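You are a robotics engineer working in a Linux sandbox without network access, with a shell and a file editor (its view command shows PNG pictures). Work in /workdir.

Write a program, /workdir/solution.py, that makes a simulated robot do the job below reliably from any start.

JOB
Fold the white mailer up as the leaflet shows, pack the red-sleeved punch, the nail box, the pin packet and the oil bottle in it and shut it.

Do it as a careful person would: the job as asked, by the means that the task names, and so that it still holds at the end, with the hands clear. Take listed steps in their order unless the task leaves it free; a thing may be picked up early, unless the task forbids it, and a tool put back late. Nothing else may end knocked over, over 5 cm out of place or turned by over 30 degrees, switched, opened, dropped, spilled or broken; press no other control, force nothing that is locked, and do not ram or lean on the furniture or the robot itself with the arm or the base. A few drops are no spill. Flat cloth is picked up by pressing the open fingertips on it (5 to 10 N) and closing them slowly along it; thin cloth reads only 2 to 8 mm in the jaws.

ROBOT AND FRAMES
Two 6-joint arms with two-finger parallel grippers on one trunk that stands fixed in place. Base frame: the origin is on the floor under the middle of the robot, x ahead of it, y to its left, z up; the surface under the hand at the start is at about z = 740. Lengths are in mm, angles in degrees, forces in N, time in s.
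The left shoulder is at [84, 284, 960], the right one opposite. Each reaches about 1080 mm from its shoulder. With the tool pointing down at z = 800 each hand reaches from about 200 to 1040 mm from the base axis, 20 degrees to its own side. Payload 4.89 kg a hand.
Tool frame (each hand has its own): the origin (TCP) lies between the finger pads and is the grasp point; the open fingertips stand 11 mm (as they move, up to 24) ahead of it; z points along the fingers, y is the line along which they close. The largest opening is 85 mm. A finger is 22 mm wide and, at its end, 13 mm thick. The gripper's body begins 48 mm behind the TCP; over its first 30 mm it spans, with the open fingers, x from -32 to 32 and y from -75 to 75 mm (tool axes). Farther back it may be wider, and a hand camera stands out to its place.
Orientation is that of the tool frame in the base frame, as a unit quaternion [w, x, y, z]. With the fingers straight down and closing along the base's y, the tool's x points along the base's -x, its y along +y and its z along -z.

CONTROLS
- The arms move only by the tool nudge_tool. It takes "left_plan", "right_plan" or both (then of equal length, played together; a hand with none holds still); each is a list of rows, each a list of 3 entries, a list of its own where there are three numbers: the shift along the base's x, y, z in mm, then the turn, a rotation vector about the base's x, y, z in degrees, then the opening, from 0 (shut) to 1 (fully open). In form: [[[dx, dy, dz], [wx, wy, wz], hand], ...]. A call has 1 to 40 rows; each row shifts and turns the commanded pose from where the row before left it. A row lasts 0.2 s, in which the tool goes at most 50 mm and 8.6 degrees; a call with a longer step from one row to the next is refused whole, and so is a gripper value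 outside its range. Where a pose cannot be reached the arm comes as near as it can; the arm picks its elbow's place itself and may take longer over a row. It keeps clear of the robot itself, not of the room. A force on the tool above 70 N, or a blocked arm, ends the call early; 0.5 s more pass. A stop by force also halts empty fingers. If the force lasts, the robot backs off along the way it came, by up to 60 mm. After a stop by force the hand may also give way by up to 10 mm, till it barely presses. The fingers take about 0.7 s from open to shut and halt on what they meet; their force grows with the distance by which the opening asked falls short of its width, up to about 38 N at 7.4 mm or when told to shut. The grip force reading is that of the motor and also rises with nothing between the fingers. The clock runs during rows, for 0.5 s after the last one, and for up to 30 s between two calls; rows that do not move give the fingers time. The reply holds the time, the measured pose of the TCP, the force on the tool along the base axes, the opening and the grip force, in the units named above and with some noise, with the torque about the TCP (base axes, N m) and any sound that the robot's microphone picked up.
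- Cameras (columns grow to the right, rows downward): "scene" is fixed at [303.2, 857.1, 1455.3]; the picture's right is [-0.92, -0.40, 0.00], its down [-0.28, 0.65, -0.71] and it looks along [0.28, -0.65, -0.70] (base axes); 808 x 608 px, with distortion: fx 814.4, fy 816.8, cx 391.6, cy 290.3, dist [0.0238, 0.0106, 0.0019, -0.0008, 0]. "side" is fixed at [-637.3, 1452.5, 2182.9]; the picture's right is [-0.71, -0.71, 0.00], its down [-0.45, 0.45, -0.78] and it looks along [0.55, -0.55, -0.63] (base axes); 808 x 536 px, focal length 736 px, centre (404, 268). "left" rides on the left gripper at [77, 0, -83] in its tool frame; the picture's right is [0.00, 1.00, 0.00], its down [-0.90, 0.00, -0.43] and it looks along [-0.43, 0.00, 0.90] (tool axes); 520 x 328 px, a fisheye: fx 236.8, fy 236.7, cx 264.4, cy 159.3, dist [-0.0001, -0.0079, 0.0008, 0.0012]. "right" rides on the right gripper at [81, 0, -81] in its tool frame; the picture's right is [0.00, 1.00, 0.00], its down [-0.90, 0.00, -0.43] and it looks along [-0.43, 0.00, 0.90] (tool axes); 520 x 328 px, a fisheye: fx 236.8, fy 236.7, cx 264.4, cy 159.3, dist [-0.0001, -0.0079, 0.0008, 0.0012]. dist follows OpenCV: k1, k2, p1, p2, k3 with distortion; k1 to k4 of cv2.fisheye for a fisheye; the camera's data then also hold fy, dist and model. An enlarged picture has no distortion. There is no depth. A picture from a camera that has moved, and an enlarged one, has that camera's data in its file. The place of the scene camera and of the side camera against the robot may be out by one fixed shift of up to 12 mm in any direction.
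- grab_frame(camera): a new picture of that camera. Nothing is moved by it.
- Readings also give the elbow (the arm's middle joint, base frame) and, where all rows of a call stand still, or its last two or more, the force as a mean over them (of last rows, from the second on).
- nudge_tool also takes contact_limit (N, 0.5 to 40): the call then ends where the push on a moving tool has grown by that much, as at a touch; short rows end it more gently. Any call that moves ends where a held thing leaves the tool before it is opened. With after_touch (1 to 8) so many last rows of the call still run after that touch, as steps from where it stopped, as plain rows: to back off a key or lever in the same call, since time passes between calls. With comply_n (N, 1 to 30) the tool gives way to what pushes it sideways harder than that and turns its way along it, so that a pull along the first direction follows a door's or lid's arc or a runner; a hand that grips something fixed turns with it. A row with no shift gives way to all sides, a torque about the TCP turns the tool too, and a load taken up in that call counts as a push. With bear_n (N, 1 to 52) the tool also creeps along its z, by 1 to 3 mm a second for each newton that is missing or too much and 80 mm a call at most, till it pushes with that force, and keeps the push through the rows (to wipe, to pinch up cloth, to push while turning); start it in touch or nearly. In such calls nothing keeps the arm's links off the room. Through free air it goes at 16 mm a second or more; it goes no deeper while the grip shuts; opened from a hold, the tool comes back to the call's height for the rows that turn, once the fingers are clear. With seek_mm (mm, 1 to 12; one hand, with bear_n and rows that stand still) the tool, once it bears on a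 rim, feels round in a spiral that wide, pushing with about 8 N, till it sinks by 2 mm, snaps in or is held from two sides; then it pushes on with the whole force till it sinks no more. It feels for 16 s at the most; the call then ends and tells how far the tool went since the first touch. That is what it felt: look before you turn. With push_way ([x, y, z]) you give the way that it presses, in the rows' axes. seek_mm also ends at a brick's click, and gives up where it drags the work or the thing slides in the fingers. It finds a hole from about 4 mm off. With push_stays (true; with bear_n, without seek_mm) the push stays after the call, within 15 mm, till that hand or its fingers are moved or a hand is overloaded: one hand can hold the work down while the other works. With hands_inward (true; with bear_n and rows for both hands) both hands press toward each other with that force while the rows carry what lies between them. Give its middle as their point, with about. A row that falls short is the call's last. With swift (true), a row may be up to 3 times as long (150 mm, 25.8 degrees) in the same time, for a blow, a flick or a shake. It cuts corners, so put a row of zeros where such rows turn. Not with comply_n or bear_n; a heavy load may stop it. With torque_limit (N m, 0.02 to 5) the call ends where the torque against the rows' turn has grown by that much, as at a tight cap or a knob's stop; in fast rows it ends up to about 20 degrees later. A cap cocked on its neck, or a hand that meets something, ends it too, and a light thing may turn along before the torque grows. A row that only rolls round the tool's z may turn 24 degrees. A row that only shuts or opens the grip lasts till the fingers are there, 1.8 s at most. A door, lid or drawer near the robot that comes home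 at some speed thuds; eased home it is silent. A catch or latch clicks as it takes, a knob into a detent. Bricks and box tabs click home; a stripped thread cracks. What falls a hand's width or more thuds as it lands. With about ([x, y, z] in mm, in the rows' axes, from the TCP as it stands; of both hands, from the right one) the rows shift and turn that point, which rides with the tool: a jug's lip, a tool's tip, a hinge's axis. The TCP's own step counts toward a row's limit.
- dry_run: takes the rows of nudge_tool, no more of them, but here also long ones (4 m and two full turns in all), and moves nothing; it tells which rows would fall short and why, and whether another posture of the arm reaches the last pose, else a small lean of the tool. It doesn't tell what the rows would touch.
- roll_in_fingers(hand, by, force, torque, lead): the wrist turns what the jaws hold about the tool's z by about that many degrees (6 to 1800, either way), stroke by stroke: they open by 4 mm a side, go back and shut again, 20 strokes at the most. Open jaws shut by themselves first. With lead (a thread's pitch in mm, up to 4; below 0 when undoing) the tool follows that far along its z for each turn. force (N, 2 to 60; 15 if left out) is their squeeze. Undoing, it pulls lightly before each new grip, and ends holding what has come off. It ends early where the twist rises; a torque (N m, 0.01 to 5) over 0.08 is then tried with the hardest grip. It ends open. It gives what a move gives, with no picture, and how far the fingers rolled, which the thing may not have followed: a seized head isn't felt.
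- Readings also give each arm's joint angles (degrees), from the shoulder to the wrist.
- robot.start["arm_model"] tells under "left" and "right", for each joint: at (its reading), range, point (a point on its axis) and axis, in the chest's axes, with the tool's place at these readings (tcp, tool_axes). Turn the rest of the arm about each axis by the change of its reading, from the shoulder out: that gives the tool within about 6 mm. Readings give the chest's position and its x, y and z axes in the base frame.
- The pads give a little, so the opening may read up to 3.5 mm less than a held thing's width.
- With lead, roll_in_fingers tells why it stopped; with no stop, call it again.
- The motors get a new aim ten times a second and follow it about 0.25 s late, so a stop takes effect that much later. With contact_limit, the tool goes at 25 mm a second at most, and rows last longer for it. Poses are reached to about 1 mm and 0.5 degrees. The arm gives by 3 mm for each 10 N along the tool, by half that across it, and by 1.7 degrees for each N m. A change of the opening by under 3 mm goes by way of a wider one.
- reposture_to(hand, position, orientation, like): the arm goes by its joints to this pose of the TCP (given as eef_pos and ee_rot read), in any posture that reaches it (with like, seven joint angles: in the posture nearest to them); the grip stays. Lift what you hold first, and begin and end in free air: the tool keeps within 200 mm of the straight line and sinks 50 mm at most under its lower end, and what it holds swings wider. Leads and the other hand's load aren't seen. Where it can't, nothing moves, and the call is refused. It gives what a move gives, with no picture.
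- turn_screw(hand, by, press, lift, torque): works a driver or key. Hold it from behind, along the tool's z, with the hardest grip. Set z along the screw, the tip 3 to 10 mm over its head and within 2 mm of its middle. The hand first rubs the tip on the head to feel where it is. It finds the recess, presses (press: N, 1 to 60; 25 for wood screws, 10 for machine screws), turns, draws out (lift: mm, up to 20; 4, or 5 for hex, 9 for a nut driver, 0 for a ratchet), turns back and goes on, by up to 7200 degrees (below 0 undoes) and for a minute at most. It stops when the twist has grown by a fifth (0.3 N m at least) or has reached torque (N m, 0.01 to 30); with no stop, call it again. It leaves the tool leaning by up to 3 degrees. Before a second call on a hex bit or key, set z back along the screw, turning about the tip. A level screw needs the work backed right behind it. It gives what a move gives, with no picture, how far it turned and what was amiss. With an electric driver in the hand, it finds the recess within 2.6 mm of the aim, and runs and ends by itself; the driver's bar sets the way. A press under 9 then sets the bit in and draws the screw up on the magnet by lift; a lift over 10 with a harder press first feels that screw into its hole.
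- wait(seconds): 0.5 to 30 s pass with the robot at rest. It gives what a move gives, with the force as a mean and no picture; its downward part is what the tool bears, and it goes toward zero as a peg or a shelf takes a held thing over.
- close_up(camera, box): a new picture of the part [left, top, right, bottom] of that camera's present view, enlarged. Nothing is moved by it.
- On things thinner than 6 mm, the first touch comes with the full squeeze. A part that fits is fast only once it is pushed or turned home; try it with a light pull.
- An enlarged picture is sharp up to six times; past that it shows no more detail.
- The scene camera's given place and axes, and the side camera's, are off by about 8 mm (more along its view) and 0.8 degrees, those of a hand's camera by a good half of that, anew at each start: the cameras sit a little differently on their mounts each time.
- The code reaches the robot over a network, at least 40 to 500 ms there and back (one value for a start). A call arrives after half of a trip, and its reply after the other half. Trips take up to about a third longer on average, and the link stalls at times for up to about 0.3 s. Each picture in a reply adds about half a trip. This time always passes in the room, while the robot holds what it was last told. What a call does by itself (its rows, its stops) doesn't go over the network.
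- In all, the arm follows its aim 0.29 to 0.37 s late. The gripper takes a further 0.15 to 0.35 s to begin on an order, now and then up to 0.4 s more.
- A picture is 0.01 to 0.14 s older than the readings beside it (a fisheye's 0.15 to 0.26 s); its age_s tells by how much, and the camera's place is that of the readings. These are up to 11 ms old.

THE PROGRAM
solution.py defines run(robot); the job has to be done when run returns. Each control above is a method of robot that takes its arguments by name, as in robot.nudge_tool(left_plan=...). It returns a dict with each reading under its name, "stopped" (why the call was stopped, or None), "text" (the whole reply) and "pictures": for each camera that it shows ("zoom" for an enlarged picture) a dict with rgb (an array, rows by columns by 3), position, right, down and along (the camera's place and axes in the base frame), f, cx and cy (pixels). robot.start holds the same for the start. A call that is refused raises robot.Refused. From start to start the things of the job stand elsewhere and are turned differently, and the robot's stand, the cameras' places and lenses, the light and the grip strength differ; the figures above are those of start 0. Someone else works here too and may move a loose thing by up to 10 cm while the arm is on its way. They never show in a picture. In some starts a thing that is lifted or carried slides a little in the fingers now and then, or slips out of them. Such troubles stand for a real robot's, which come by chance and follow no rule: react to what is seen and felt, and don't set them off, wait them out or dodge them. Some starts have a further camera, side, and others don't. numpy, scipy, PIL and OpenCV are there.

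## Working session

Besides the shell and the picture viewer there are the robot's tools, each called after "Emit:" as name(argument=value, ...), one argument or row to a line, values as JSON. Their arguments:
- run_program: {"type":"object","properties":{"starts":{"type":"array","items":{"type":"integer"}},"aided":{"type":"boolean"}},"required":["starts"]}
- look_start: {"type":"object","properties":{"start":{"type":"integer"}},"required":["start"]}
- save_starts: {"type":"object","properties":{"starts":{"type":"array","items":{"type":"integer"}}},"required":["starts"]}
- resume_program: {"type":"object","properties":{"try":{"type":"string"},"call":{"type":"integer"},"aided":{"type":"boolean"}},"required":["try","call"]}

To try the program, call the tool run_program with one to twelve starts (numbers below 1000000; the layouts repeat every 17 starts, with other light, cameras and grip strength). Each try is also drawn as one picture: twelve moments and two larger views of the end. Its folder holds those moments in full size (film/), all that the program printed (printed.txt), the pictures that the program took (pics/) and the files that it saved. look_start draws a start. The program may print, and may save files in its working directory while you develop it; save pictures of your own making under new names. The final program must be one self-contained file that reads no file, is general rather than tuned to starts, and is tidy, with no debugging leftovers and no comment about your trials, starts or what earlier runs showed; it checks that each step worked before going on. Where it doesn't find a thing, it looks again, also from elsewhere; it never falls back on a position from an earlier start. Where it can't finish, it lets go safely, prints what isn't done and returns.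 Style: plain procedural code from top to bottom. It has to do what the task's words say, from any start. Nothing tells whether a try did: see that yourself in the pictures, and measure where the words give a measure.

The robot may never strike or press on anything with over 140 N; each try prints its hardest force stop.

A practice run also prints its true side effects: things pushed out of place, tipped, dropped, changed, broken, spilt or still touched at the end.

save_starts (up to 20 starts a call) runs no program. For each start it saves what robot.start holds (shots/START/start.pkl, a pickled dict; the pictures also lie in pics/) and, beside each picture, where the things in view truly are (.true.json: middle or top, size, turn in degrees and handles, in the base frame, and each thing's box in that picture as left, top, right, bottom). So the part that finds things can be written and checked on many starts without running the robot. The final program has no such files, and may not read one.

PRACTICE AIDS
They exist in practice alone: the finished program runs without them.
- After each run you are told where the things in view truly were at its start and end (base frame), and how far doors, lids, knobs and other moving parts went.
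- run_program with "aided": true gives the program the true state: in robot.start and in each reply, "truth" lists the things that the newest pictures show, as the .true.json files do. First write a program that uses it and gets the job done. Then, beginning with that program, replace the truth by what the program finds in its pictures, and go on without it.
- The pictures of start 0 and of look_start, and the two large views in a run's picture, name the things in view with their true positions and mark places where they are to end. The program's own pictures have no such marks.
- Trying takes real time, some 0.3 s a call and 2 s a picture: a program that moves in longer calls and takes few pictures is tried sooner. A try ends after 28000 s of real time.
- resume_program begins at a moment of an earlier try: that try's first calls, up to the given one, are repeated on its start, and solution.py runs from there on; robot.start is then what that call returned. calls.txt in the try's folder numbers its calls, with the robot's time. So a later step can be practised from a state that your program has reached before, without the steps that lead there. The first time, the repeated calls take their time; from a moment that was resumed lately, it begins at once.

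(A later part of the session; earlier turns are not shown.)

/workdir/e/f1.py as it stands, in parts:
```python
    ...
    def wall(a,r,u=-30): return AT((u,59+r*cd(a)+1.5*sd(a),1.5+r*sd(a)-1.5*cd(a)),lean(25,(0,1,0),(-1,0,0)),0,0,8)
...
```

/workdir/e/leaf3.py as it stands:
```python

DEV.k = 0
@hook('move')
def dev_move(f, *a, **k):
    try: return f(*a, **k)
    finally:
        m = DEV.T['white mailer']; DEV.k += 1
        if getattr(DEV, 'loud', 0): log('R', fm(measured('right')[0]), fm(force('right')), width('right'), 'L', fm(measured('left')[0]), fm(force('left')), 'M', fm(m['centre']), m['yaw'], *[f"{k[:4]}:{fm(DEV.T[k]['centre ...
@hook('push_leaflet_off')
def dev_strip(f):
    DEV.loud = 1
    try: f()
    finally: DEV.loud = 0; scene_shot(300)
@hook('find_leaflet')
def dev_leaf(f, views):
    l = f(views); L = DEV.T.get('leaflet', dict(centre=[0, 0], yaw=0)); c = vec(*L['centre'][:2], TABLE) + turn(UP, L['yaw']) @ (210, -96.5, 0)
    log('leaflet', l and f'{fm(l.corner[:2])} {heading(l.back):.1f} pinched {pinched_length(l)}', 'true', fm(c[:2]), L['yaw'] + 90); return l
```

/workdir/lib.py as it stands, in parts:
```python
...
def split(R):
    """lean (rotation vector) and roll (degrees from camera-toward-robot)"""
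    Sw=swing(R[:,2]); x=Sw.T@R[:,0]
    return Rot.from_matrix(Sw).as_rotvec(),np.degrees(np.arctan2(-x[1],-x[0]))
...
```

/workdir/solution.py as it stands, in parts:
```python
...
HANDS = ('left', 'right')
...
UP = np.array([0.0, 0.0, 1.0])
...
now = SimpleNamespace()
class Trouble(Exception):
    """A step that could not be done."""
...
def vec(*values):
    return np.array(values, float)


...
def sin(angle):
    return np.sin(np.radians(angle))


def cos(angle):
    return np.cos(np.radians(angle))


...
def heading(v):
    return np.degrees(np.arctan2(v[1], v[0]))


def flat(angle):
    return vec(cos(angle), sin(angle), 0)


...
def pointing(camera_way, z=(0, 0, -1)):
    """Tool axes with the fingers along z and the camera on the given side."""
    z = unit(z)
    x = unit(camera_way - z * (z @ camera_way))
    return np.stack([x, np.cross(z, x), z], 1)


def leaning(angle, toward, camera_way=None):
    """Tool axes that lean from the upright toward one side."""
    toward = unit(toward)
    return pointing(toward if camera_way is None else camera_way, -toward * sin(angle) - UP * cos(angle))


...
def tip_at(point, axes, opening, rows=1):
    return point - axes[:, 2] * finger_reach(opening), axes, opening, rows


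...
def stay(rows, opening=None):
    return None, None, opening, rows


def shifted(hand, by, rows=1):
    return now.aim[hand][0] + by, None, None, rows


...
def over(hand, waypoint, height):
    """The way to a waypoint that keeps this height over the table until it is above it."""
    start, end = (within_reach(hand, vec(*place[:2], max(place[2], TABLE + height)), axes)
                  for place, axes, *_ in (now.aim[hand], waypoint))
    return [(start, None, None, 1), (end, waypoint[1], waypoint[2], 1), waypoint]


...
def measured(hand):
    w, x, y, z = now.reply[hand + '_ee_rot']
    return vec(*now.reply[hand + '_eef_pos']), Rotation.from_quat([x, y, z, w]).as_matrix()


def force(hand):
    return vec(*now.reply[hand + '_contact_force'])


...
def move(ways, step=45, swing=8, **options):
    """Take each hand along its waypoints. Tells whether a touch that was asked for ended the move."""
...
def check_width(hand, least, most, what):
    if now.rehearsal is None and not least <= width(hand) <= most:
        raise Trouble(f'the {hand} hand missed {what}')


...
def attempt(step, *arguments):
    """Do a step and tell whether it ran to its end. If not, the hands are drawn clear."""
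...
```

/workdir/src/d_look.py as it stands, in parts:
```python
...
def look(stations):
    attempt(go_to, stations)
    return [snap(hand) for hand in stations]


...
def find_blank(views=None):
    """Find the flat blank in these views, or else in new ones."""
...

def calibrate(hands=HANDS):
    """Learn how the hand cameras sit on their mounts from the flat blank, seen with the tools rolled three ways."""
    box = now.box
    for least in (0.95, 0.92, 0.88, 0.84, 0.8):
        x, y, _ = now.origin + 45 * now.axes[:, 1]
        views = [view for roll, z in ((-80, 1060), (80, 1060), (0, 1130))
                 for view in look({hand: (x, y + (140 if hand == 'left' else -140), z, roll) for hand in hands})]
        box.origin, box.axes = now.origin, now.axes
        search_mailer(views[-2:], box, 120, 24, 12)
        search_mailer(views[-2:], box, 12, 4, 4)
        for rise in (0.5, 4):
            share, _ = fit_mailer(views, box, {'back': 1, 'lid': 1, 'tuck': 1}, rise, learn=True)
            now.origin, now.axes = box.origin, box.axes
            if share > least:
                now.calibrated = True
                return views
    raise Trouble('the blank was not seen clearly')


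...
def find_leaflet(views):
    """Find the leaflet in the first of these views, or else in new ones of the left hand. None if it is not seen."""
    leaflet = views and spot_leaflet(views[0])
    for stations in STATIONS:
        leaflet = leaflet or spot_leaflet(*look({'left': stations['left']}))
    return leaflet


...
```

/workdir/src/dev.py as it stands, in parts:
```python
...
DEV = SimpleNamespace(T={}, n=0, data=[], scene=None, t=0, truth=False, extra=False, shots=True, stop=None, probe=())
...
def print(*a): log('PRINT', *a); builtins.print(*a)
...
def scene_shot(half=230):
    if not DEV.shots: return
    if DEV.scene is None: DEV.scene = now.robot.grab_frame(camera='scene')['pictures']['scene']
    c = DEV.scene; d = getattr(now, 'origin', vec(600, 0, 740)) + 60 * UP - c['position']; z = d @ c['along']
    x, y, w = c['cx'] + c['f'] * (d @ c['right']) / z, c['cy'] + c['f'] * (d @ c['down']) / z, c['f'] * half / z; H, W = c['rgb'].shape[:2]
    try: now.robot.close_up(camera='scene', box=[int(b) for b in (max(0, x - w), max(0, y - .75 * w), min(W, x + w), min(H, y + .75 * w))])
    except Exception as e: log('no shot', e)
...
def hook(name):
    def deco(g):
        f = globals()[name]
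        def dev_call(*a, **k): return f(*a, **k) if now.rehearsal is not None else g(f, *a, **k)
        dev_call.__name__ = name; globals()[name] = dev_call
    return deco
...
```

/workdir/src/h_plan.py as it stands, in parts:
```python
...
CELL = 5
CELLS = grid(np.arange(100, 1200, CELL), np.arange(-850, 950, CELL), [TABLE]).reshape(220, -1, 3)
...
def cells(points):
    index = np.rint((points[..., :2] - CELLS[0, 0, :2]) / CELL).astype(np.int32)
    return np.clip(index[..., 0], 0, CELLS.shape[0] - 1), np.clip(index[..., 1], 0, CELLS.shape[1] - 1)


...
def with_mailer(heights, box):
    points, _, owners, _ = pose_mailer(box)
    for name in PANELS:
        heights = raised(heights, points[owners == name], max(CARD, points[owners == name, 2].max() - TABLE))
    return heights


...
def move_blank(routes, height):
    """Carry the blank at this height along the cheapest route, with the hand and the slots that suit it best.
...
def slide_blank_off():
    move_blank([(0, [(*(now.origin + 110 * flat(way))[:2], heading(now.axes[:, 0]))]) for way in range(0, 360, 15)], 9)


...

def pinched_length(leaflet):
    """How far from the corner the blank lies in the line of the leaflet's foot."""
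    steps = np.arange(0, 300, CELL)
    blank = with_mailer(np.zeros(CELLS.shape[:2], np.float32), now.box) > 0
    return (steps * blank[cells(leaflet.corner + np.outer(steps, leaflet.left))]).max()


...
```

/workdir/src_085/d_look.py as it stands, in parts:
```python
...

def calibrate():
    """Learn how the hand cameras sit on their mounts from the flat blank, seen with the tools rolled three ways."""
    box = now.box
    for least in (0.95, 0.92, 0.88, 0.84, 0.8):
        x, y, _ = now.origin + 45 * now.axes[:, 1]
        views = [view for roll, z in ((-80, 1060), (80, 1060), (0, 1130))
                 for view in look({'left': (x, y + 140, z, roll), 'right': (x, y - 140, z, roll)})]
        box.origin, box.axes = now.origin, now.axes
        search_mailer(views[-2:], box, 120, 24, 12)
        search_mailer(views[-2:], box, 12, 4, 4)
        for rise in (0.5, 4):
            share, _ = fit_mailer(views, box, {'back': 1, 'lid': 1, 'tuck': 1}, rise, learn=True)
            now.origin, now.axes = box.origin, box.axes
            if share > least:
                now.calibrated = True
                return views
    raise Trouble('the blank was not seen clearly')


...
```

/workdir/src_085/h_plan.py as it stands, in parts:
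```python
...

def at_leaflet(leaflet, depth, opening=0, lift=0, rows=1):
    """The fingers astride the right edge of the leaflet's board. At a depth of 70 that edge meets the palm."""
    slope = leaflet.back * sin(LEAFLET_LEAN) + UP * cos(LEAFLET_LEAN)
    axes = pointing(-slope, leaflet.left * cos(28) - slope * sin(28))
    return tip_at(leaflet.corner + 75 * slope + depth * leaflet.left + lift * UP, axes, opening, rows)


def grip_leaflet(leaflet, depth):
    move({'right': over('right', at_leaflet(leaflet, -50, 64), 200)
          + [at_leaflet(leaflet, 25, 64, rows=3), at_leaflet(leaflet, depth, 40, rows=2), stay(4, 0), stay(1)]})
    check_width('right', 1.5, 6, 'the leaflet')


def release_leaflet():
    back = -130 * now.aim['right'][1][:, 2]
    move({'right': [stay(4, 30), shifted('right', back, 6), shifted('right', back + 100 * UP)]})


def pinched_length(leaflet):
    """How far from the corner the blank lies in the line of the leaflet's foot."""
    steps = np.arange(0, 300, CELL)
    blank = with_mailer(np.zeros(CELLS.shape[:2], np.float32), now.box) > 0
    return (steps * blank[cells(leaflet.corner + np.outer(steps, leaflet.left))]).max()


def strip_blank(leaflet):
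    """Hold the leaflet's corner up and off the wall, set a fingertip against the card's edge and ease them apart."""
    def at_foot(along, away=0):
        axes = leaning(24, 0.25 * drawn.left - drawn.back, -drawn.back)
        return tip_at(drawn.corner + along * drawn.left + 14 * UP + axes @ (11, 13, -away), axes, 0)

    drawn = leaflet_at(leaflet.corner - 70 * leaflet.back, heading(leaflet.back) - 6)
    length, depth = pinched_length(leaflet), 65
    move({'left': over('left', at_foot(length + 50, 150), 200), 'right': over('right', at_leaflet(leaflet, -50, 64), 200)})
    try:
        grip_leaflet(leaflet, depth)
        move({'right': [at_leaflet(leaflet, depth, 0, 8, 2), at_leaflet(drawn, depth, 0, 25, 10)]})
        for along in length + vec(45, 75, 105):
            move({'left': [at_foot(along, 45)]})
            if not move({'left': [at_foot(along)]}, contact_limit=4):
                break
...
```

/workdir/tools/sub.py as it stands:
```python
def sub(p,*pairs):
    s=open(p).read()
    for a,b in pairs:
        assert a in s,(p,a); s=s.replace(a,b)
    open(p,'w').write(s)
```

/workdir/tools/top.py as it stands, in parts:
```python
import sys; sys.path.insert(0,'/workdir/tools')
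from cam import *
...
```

```bash
cd /workdir; cp -r src src_086; python3 - <<'E'
import sys; sys.path.insert(0,'/workdir/tools')
from sub import sub
p='/workdir/src/h_plan.py'; s=open(p).read()
a=s.index('def pinched_length(')
new='''def at_leaflet(leaflet, depth, opening=0, lift=0, rows=1):
    """The fingers astride the right edge of the leaflet's board. At a depth of 70 that edge meets the palm."""
    axes = pointing(-leaflet.slope, leaflet.left * cos(28) - leaflet.slope * sin(28))
    return tip_at(leaflet.corner + 75 * leaflet.slope + depth * leaflet.left + lift * UP, axes, opening, rows)


def grip_leaflet(leaflet, depth):
    move({'right': over('right', at_leaflet(leaflet, -50, 64), 200)
          + [at_leaflet(leaflet, 25, 64, rows=3), at_leaflet(leaflet, depth, 40, rows=2), stay(4, 0), stay(1)]})
    check_width('right', 1.5, 6, 'the leaflet')


def release_leaflet():
    back = -130 * now.aim['right'][1][:, 2]
    move({'right': [stay(4, 30), shifted('right', back, 6), shifted('right', back + 100 * UP)]})


def pinched_length(leaflet):
    """How far from the corner the blank lies in the line of the leaflet's foot."""
    steps = np.arange(0, 300, CELL)
    blank = with_mailer(np.zeros(CELLS.shape[:2], np.float32), now.box) > 0
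    return (steps * blank[cells(leaflet.corner + np.outer(steps, leaflet.left))]).max()


def strip_blank(leaflet):
    """Hold the leaflet by its edge, set a fingertip against the card's edge at its foot and ease them apart.

    The leaflet is hardly lifted, so that the blank stays flat where it swings against the wall.
    """
    def at_foot(along, away=0):
        axes = leaning(18, 0.25 * leaflet.left - leaflet.back, -leaflet.back)
        return tip_at(leaflet.corner + along * leaflet.left + 7.5 * UP + axes @ (11, 13, -away), axes, 0)

    length, depth, lift = pinched_length(leaflet), 65, 5
    move({'left': over('left', at_foot(length + 50, 150), 200), 'right': over('right', at_leaflet(leaflet, -50, 64), 200)})
    try:
        grip_leaflet(leaflet, depth)
        move({'right': [at_leaflet(leaflet, depth, 0, lift, 2)]})
        for along in length + vec(45, 75, 105):
            move({'left': [at_foot(along, 45)]})
            if not move({'left': [at_foot(along)]}, contact_limit=4) or now.aim['left'][0][2] < at_foot(0, 3)[0][2]:
                break
        move({'left': [shifted('left', 12 * leaflet.back, 8)]}, contact_limit=2)
        for _ in range(150):
            push = force('left') @ leaflet.left
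            apart = measured('right')[0] - at_leaflet(leaflet, 70)[0] - measured('left')[0] + at_foot(0)[0]
            if apart @ leaflet.left > (0 if push < 3 else 35):
                break
            step, share = np.clip((28 - push) / 4, -2, 6), 1 if push < 4 else 0.2
            depth += (1 - share) * step
            move({'left': [shifted('left', -share * step * leaflet.left, 2)],
                  'right': [at_leaflet(leaflet, depth, 0, lift, 2), stay(1 if push < 12 else 10)]})
        move({'right': [at_leaflet(leaflet, depth + 25, 0, lift, 4)]})
        move({'left': [shifted('left', 10 * leaflet.left - 20 * leaflet.back + 5 * UP, 3), at_foot(depth - 30, 150)]})
        move({'right': [at_leaflet(leaflet, depth + 25, rows=2)]})
    finally:
        release_leaflet()


def unpinch_blank(views, least):
    """Find the blank, and strip it out if at least this length of it is pinched."""
    for least in (least, 5, 5, np.inf):
        leaflet = find_leaflet(find_blank(views))
        if not leaflet or pinched_length(leaflet) < least:
            return
        now.leaflet_home, views = now.leaflet_home or leaflet, None
        attempt(strip_blank, leaflet)


def slide_leaflet(leaflet, goal):
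    try:
        grip_leaflet(leaflet, 30)
        move({'right': [at_leaflet(leaflet, 30, 0, 4, 2), at_leaflet(goal, 30, 0, 4, 12), at_leaflet(goal, 30)]})
    finally:
        release_leaflet()


def put_leaflet_back():
    for _ in range(4):
        leaflet = find_leaflet([])
        if leaflet and np.linalg.norm(leaflet.corner - now.leaflet_home.corner) < 20:
            return
        if leaflet:
            attempt(slide_leaflet, leaflet, now.leaflet_home)
    raise Trouble('the leaflet could not be put back')


'''
open(p,'w').write(s[:a]+new)
sub(p,("move_blank([(0, [(*(now.origin + 110 * flat(way))[:2], heading(now.axes[:, 0]))]) for way in range(0, 360, 15)], 9)",
"move_blank([(0, [(*(now.origin + length * flat(way))[:2], heading(now.axes[:, 0]))])\n                for way in range(0, 360, 15) for length in (55, 110)], 9)"))
sub('/workdir/src/d_look.py',('def calibrate(hands=HANDS):','def calibrate():'),
("look({hand: (x, y + (140 if hand == 'left' else -140), z, roll) for hand in hands})]","look({'left': (x, y + 140, z, roll), 'right': (x, y - 140, z, roll)})]"))
for f in ('leaf2','leaf3'):
    sub(f'/workdir/e/{f}.py',("@hook('push_leaflet_off')\ndef dev_strip(f):","@hook('strip_blank')\ndef dev_strip(f, l):"),("try: f()","try: f(l)"))
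E
cat > e/leaf4.py <<'E'
def make_room():
    scene_shot(300); raise Trouble('enough')
E
./mk2 src/dev.py e/leaf3.py e/leaf4.py
cat > /tmp/geo.py <<'E'
import numpy as np
G={}; exec(open('/workdir/solution.py').read().split('# DEV')[0],G); globals().update(G)
np.set_printoptions(suppress=True,precision=1)
back,left=vec(1,0,0),vec(0,1,0)
axes = leaning(18, 0.25 * left - back, -back); print(axes.T)
tip=7.5*UP+axes@(11,13,0)
for x in (-11,11):
    for y in (-8,8): print(x,y,tip+axes@(x,y,0))
E
python3 /tmp/geo.py
```

```text
1822 solution.py
[[-1.  -0.  -0.3]
 [ 0.   1.  -0.1]
 [ 0.3 -0.1 -1. ]]
-11 -8 [0.  5.  7.1]
-11 8 [ 0.  20.9  5.9]
11 -8 [-21.    4.5   0.5]
11 8 [-21.   20.4  -0.7]
```

```bash
cd /workdir; ls; wc -l src/*.py; cat mk2; cat src/h_plan.py src/i_run.py
```

```text
__pycache__
e
lg
lib.py
mk
mk2
pics
runs
shots
sm
solution.py
src
src_073
src_085
src_086
start0
tools
tr
v
   69 src/a_base.py
  249 src/b_arms.py
  355 src/c_see.py
   94 src/d_look.py
  144 src/dev.py
  257 src/e_fold.py
  120 src/f_pack.py
   96 src/g_shut.py
  319 src/h_plan.py
  100 src/i_run.py
 1803 total
#!/bin/bash
cd /workdir; cat src/[a-i]_*.py "$@" > solution.py; python3 -m py_compile solution.py; wc -l solution.py
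# ---------------------------------------------------------------- room on the table

CELL = 5
CELLS = grid(np.arange(100, 1200, CELL), np.arange(-850, 950, CELL), [TABLE]).reshape(220, -1, 3)
LEVELS = np.array([8, 24, 42, 60, *range(80, 301, 20), 900], np.float32)


def cells(points):
    index = np.rint((points[..., :2] - CELLS[0, 0, :2]) / CELL).astype(np.int32)
    return np.clip(index[..., 0], 0, CELLS.shape[0] - 1), np.clip(index[..., 1], 0, CELLS.shape[1] - 1)


def distance_from(mask):
    return cv2.distanceTransform((mask == 0).astype(np.uint8), cv2.DIST_L2, 5).clip(0, 400) * CELL


def raised(heights, points, height):
    """A height map with a block of this height standing over the points."""
    block = np.zeros_like(heights)
    cv2.fillConvexPoly(block, cv2.convexHull(np.stack(cells(points)[::-1], -1)), float(height))
    return np.maximum(heights, block)


def footprint(name, thing):
    """Points over a thing's footprint; the punch's takes in its shaft and its rest."""
    length, across, ahead = (176, 54, 27) if name == 'punch' else (*thing.size[:2], 0)
    if name == 'oil bottle':
        length, ahead = 72, 10
    local = grid(np.linspace(-length / 2, length / 2, 5) + ahead, (-across / 2, across / 2))
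    return thing.centre + local @ np.stack([thing.way, np.cross(UP, thing.way)])


def with_things(heights, without=None):
    for name, thing in now.things.items():
        if name != without:
            heights = raised(heights, footprint(name, thing), thing.size[2] + 6 * (name == 'punch'))
    return heights


def with_mailer(heights, box):
    points, _, owners, _ = pose_mailer(box)
    for name in PANELS:
        heights = raised(heights, points[owners == name], max(CARD, points[owners == name, 2].max() - TABLE))
    return heights


def map_table(views):
    """Whatever is not wood, mailer or thing is an obstacle; white ones rise backward like the leaflet.

    Behind the table stands a wall.
    """
    def count(masks):
        return sum(lookup(mask, project(view, CELLS)).astype(int) for view, mask in zip(views, masks))

    def solid(mask, size):
        return cv2.morphologyEx(mask.astype(np.uint8), cv2.MORPH_OPEN, np.ones((size, size), np.uint8)) > 0

    def largest(mask):
        _, labels, stats, _ = cv2.connectedComponentsWithStats(mask.astype(np.uint8))
        return labels == 1 + np.argmax([*stats[1:, cv2.CC_STAT_AREA], 0])

    wood, shown = count([view.wood for view in views]), count([view.lit for view in views])
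    white, empty = count([view.card for view in views]) > 0.55 * shown, np.zeros(wood.shape, np.float32)
    bare, blank = wood > 0.55 * shown, with_mailer(empty, now.box) > 0
    now.inland = distance_from(raised(empty, CELLS[largest(solid(bare | blank, 5)) & solid(bare, 3)], 1) == 0)
    known = distance_from(with_mailer(with_things(empty), now.box)) < 12
    taken = solid(np.maximum.accumulate(now.inland > 15, 0) & (wood == 0) & ~known, 3)
    depth = np.cumsum(taken, 0)
    depth -= np.maximum.accumulate(depth * ~taken, 0)
    least = np.where(distance_from(white) < 25, 20, 85)
    now.fixed = (np.clip(1.5 * CELL * depth, least, 280) * taken).astype(np.float32)
    now.fixed[np.flatnonzero(now.inland.any(1))[-1] + 1:] = LEVELS[-1]


def field_of(heights):
    """For each level, how far each cell is from what stands that high."""
    return np.stack([distance_from(heights > low) for low in [0, *LEVELS[:-1]]], -1)


def obstacles(without=None):
    return field_of(with_mailer(with_things(now.fixed, without), now.box))


def gap(field, points):
    return np.hypot(field[cells(points)], np.maximum(points[..., 2:].astype(np.float32) - TABLE - LEVELS, 0)).min(-1)


def hand_balls(hand, place, axes, opening):
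    """The middles and radii of balls that cover the hand and the wrist, and the arm's strain."""
    opening = np.asarray(opening, float)
    half, reach = opening / 2, finger_reach(opening)
    parts = [(0, s * y, z, r) for s in (1, -1) for y, z, r in ((half + 5, reach - 10, 11), (half + 16, reach - 50, 16), (56, -72, 23))]
    parts += [(0, 0, -75, 34), (0, 0, -140, 45), (78, 0, -88, 28)]
    local = np.stack([np.stack(np.broadcast_arrays(*part, opening), -1) for part in parts], -2)
    strain, _, wrist = posture(hand, place, axes)
    middles = place[..., None, :] + local[..., :3] @ np.swapaxes(axes, -1, -2)
    return np.concatenate([middles, wrist], -2), np.array([part[3] for part in parts] + [58] * 3), strain


def pose_cost(hand, field, place, axes, opening, margin=20):
    """How far the hand comes within the margin of an obstacle, or the arm is past its easy range."""
    middles, radii, strain = hand_balls(hand, place, axes, opening)
    return np.maximum((margin + radii - gap(field, middles)).max(-1), strain)


def path_cost(costs):
    return costs.max(-1) + 3 * costs.mean(-1)


def rehearse(steps, place, folds):
    """The poses of each hand and the mailer's points in these steps at this place. Nothing moves."""
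    kept = dict(now.aim), now.box, now.origin, now.axes
    set_frame(place, -90)
    now.box = SimpleNamespace(origin=now.origin, axes=now.axes, folds=dict(folds))
    now.rehearsal, points = {hand: [] for hand in HANDS}, []
    go_to(beside_mailer())
    now.rehearsal = {hand: [] for hand in HANDS}
    for step, arguments, _ in steps:
        points.append(pose_mailer(now.box)[0][::3])
        step(*arguments)
        go_to(beside_mailer())
    result = SimpleNamespace(hands={hand: [np.array(part) for part in zip(*poses[::2])] for hand, poses in now.rehearsal.items()},
                             mailer=np.unique(np.vstack(points), axis=0), box=now.box)
    (now.aim, now.box, now.origin, now.axes), now.rehearsal = kept, None
    return result


def choose_place(steps, folds, wish):
    """The place nearest to the wished one at which these steps keep clear of what must not be moved."""
    trial = rehearse(steps, wish, folds)
    field = field_of(raised(now.fixed, footprint('punch', now.things['punch']), 38))

    def cost(shift):
        floor = trial.box.origin + shift + grid((-60, 60), (-110, 110), [0])
        return (sum(path_cost(pose_cost(hand, field, place + shift, axes, opening, 25))
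                    for hand, (place, axes, opening) in trial.hands.items())
                + path_cost(np.maximum(25 - gap(field, trial.mailer + shift), 0))
                + 3 * max(0, 15 - now.inland[cells(floor)].min()) + np.linalg.norm(shift * (2, 1, 0)) / 40)

    best = np.zeros(3)
    for step, count in ((30, 8), (10, 2)):
        best = min(best + step * grid(range(-2, 3), range(-count, count + 1), [0]), key=cost)
    return wish + best[:2]


def clear_the_way(trials):
    """Move aside each small thing that lies where the work will go on, or where it would be hard to pick up."""
    busy = np.zeros(now.fixed.shape, np.uint8)
    for trial in trials:
        balls = [hand_balls(hand, *poses)[:2] for hand, poses in trial.hands.items()] + [(trial.mailer, 8)]
        for middles, radii in balls:
            radii = np.broadcast_to(radii, middles.shape[:-1])
            low = middles[..., 2] - radii < TABLE + 36
            for x, y, radius in zip(*cells(middles[low]), radii[low]):
                cv2.circle(busy, (int(y), int(x)), int(np.ceil(radius / CELL)), 1, -1)
    room = distance_from(busy)
    for name in sorted(list(THINGS)[1:], key=lambda name: -now.things[name].centre[1]):
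        for _ in range(3):
            thing, here = now.things[name], obstacles(without=name)
            later = field_of(with_mailer(with_things(now.fixed, name), trials[-1].box))
            others = np.array([other.centre for other in now.things.values() if other is not thing])

            def cost(centres, way, spare):
                points = footprint(name, SimpleNamespace(centre=centres[:, None], way=way, size=thing.size))
                tips = centres * (1, 1, 0) + (TABLE + 8) * UP
                grips = [pose_cost('left', later, *tip_at(tips, leaning(18, s * way), thing.size[1] + 24)[:3], spare) for s in (1, -1)]
                return np.maximum(spare - room[cells(points)].min(-1), 0) + np.minimum(*grips), points

            if cost(thing.centre[None], thing.way, 8)[0][0] < 1:
                break
            centres, options = grid(range(400, 820, 15), range(0, 720, 15), [thing.centre[2]]), []
            for way in map(flat, range(0, 180, 30)):
                costs, points = cost(centres, way, 30)
                apart = np.linalg.norm(centres[:, None] - others, axis=-1).min(-1)
                costs += (np.maximum(25 - here[cells(points)][..., 0].min(-1), 0) + np.maximum(100 - apart, 0)
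                          + 3 * np.maximum(25 - now.inland[cells(points)].min(-1), 0)
                          + np.linalg.norm(centres - thing.centre, axis=-1) / 100)
                options.append((costs.min(), centres[costs.argmin()], way))
            if attempt(shift_thing, name, *min(options, key=lambda option: option[0])[1:]):
                break
        else:
            raise Trouble(f'the {name} could not be moved aside')


def move_blank(routes, height):
    """Carry the blank at this height along the cheapest route, with the hand and the slots that suit it best.

    A route is an extra cost and the poses (x, y, yaw) that the blank passes through.
    """
    field, options, grips = field_of(with_things(now.fixed)), [], {}
    blank = pose_mailer(SimpleNamespace(origin=0.6 * height * UP, axes=np.eye(3), folds={}))[0][::8]
    for side in (1, -1):
        work_on(side)
        grip, axes, _, _ = at_slots(height)
        grips[side] = now.axes.T @ (grip - now.origin), now.axes.T @ axes
    for extra, poses in routes:
        poses = np.array([(*now.origin[:2], heading(now.axes[:, 0])), *poses])
        path = np.vstack([np.linspace(a, b, int(np.linalg.norm((b - a) / (25, 25, 6))) + 2) for a, b in zip(poses, poses[1:])])
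        turns = spin(np.outer(np.radians(path[:, 2]), UP))
        origins = path * (1, 1, 0) + TABLE * UP
        extra += path_cost(np.maximum(30 - gap(field, origins[:, None] + blank @ turns.swapaxes(1, 2)), 0).max(-1)) + len(path) / 10
        options += [(extra + 2 * path_cost(pose_cost(hand, field, origins + turns @ grip, turns @ axes, 36)), hand, side, path)
                    for hand in HANDS for side, (grip, axes) in grips.items()]
    _, hand, side, path = min(options, key=lambda option: option[0])
    park(HANDS[hand == 'left'])
    work_on(side)
    pinch_slots(hand)
    way = [at_slots(height, rows=6)]
    for x, y, yaw in path:
        set_frame((x, y), yaw)
        way.append(at_slots(height))
    move({hand: way + [stay(2), at_slots(min(12, height), rows=6), at_slots(5, rows=2)]}, step=25, swing=6.5)
    let_go(hand, 48, 60)


def slide_blank_off():
    move_blank([(0, [(*(now.origin + length * flat(way))[:2], heading(now.axes[:, 0]))])
                for way in range(0, 360, 15) for length in (55, 110)], 9)


def bring_blank(place):
    """Bring the blank to its place with the front wall toward the robot; if it lies far out, in two goes."""
    yaw = heading(now.axes[:, 0])
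    turned = yaw + wrap(-90 - yaw)
    routes = [(0, [(*via, yaw), (*via, goal), (*place, goal)])
              for via in [now.origin[:2], place, *grid(range(420, 701, 70), range(-200, 151, 70))]
              for goal in (turned - 360, turned, turned + 360) if abs(goal - yaw) < 330]
    move_blank(routes + [(60, [(*via, yaw)]) for via in grid((560, 620), (-100, -30, 40))], 75)


# ---------------------------------------------------------------- a blank that is pinched in the leaflet's foot

def at_leaflet(leaflet, depth, opening=0, lift=0, rows=1):
    """The fingers astride the right edge of the leaflet's board. At a depth of 70 that edge meets the palm."""
    axes = pointing(-leaflet.slope, leaflet.left * cos(28) - leaflet.slope * sin(28))
    return tip_at(leaflet.corner + 75 * leaflet.slope + depth * leaflet.left + lift * UP, axes, opening, rows)


def grip_leaflet(leaflet, depth):
    move({'right': over('right', at_leaflet(leaflet, -50, 64), 200)
          + [at_leaflet(leaflet, 25, 64, rows=3), at_leaflet(leaflet, depth, 40, rows=2), stay(4, 0), stay(1)]})
    check_width('right', 1.5, 6, 'the leaflet')


def release_leaflet():
    back = -130 * now.aim['right'][1][:, 2]
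    move({'right': [stay(4, 30), shifted('right', back, 6), shifted('right', back + 100 * UP)]})


def pinched_length(leaflet):
    """How far from the corner the blank lies in the line of the leaflet's foot."""
    steps = np.arange(0, 300, CELL)
    blank = with_mailer(np.zeros(CELLS.shape[:2], np.float32), now.box) > 0
    return (steps * blank[cells(leaflet.corner + np.outer(steps, leaflet.left))]).max()


def strip_blank(leaflet):
    """Hold the leaflet by its edge, set a fingertip against the card's edge at its foot and ease them apart.

    The leaflet is hardly lifted, so that the blank stays flat where it swings against the wall.
    """
    def at_foot(along, away=0):
        axes = leaning(18, 0.25 * leaflet.left - leaflet.back, -leaflet.back)
        return tip_at(leaflet.corner + along * leaflet.left + 7.5 * UP + axes @ (11, 13, -away), axes, 0)

    length, depth, lift = pinched_length(leaflet), 65, 5
    move({'left': over('left', at_foot(length + 50, 150), 200), 'right': over('right', at_leaflet(leaflet, -50, 64), 200)})
    try:
        grip_leaflet(leaflet, depth)
        move({'right': [at_leaflet(leaflet, depth, 0, lift, 2)]})
        for along in length + vec(45, 75, 105):
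            move({'left': [at_foot(along, 45)]})
            if not move({'left': [at_foot(along)]}, contact_limit=4) or now.aim['left'][0][2] < at_foot(0, 3)[0][2]:
                break
        move({'left': [shifted('left', 12 * leaflet.back, 8)]}, contact_limit=2)
        for _ in range(150):
            push = force('left') @ leaflet.left
            apart = measured('right')[0] - at_leaflet(leaflet, 70)[0] - measured('left')[0] + at_foot(0)[0]
            if apart @ leaflet.left > (0 if push < 3 else 35):
                break
            step, share = np.clip((28 - push) / 4, -2, 6), 1 if push < 4 else 0.2
            depth += (1 - share) * step
            move({'left': [shifted('left', -share * step * leaflet.left, 2)],
                  'right': [at_leaflet(leaflet, depth, 0, lift, 2), stay(1 if push < 12 else 10)]})
        move({'right': [at_leaflet(leaflet, depth + 25, 0, lift, 4)]})
        move({'left': [shifted('left', 10 * leaflet.left - 20 * leaflet.back + 5 * UP, 3), at_foot(depth - 30, 150)]})
        move({'right': [at_leaflet(leaflet, depth + 25, rows=2)]})
    finally:
        release_leaflet()


def unpinch_blank(views, least):
    """Find the blank, and strip it out if at least this length of it is pinched."""
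    for least in (least, 5, 5, np.inf):
        leaflet = find_leaflet(find_blank(views))
        if not leaflet or pinched_length(leaflet) < least:
            return
        now.leaflet_home, views = now.leaflet_home or leaflet, None
        attempt(strip_blank, leaflet)


def slide_leaflet(leaflet, goal):
    try:
        grip_leaflet(leaflet, 30)
        move({'right': [at_leaflet(leaflet, 30, 0, 4, 2), at_leaflet(goal, 30, 0, 4, 12), at_leaflet(goal, 30)]})
    finally:
        release_leaflet()


def put_leaflet_back():
    for _ in range(4):
        leaflet = find_leaflet([])
        if leaflet and np.linalg.norm(leaflet.corner - now.leaflet_home.corner) < 20:
            return
        if leaflet:
            attempt(slide_leaflet, leaflet, now.leaflet_home)
    raise Trouble('the leaflet could not be put back')


# ---------------------------------------------------------------- the job
# A step comes with its arguments and the least angles at which it must leave its creases.

FIRST_FOLDS = (
    (start_walls, (), {'front': 15, 'back': 15}),
    (stand_walls, (), {'front': 70, 'back': 70}),
    (fold_ears, (1,), {'right front ear': 45, 'right back ear': 45}),
    (fold_ears, (-1,), {'left front ear': 45, 'left back ear': 45}),
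    (raise_side, (-1,), {'left outer': 32, 'left top': -20, 'back': 60}))
LAST_FOLDS = (
    (raise_side, (1,), {'right outer': 32, 'right top': -20, 'back': 60}),
    (roll_side, (-1,), {'left outer': 80, 'left top': 20, 'left inner': 60, 'back': 60}),
    (roll_side, (1,), {'right outer': 80, 'right top': 20, 'right inner': 60}))
SHUTTING = (
    (fold_wings, (), {'lid': 22, 'left wing': 70, 'right wing': 70}),
    (shut_lid, (), {'lid': 70, 'tuck': 70}))


def work_through(steps):
    """Do each step and look at what it did; try again where it fell short."""
    for step, arguments, least in steps:
        for _ in range(4):
            attempt(step, *arguments)
            look_at_mailer(least)
            short = [name for name, angle in least.items() if angle_of(name) < angle]
            if not short:
                break
        else:
            raise Trouble(f'not folded far enough: {", ".join(short)}')


def take_to(place, carry):
    """Carry the mailer until it is seen at its place."""
    for _ in range(6):
        if np.linalg.norm(now.origin[:2] - place) < 15 and abs(wrap(heading(now.axes[:, 0]) + 90)) < 5:
            return
        attempt(carry, place)
        look_at_mailer()
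    raise Trouble('the mailer could not be brought to its place')


def survey():
    views = calibrate() + look(STATIONS[0]) + look(STATIONS[1])
    now.things = {name: find_thing(name, views) for name in THINGS}
    map_table(views)


def free_blank(views):
    """Slide the blank out from anything that it lies against, so that it can be lifted."""
    for least in (25, 15, 10, 10):
        unpinch_blank(views, least - 5)
        survey()
        if distance_from((now.fixed > 0) & (now.fixed < LEVELS[-1]))[cells(pose_mailer(now.box)[0])].min() > least:
            return
        attempt(slide_blank_off)
        views = None
    raise Trouble('the blank is caught')


def make_room():
    """Choose where to fold the first side, where the last and where to pack, and clear these places."""
    first = choose_place(FIRST_FOLDS, {}, vec(570, -20))
    trials = [rehearse(FIRST_FOLDS, first, {})]
    second = choose_place(LAST_FOLDS, trials[0].box.folds, first)
    trials.append(rehearse(((carry_tray, (second,), {}),) + LAST_FOLDS, first, trials[0].box.folds))
    packing = tuple((put_in, (HANDS[name == 'punch'], name, 1), {}) for name in THINGS) + SHUTTING
    third = choose_place(packing, trials[1].box.folds, vec(590, min(second[1], 30)))
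    trials.append(rehearse(((carry_tray, (third,), {}),) + packing, second, trials[1].box.folds))
    trials[2].box.folds = trials[1].box.folds
    trials[2].box.origin = vec(*third, TABLE)
    clear_the_way(trials)
    return first, second, third


def run(robot):
    vars(now).update(robot=robot, reply=robot.start, held={}, clicks=0, rehearsal=None, wood={}, calibrated=False,
                     mount={hand: np.zeros(6) for hand in HANDS}, side=1, things={}, leaflet_home=None)
    now.aim = {hand: (*measured(hand), min(FULL, width(hand))) for hand in HANDS}
    undone = ['folding the mailer', *(f'packing the {name}' for name in THINGS), 'shutting the lid']
    try:
        free_blank([prepare(hand, robot.start['pictures'][hand]) for hand in HANDS])
        first, second, third = make_room()
        look_at_mailer()
        take_to(first, bring_blank)
        work_through(FIRST_FOLDS)
        take_to(second, carry_tray)
        work_through(LAST_FOLDS)
        undone.pop(0)
        take_to(third, carry_tray)
        for name in THINGS:
            pack(name)
            undone.pop(0)
        work_through(SHUTTING)
        if now.leaflet_home:
            undone = ['putting the leaflet back']
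            put_leaflet_back()
        print('The mailer is folded, packed and shut.')
    except Trouble as trouble:
        withdraw()
        print(f'Stopped because {trouble}. Not done: {", ".join(undone)}.')
```

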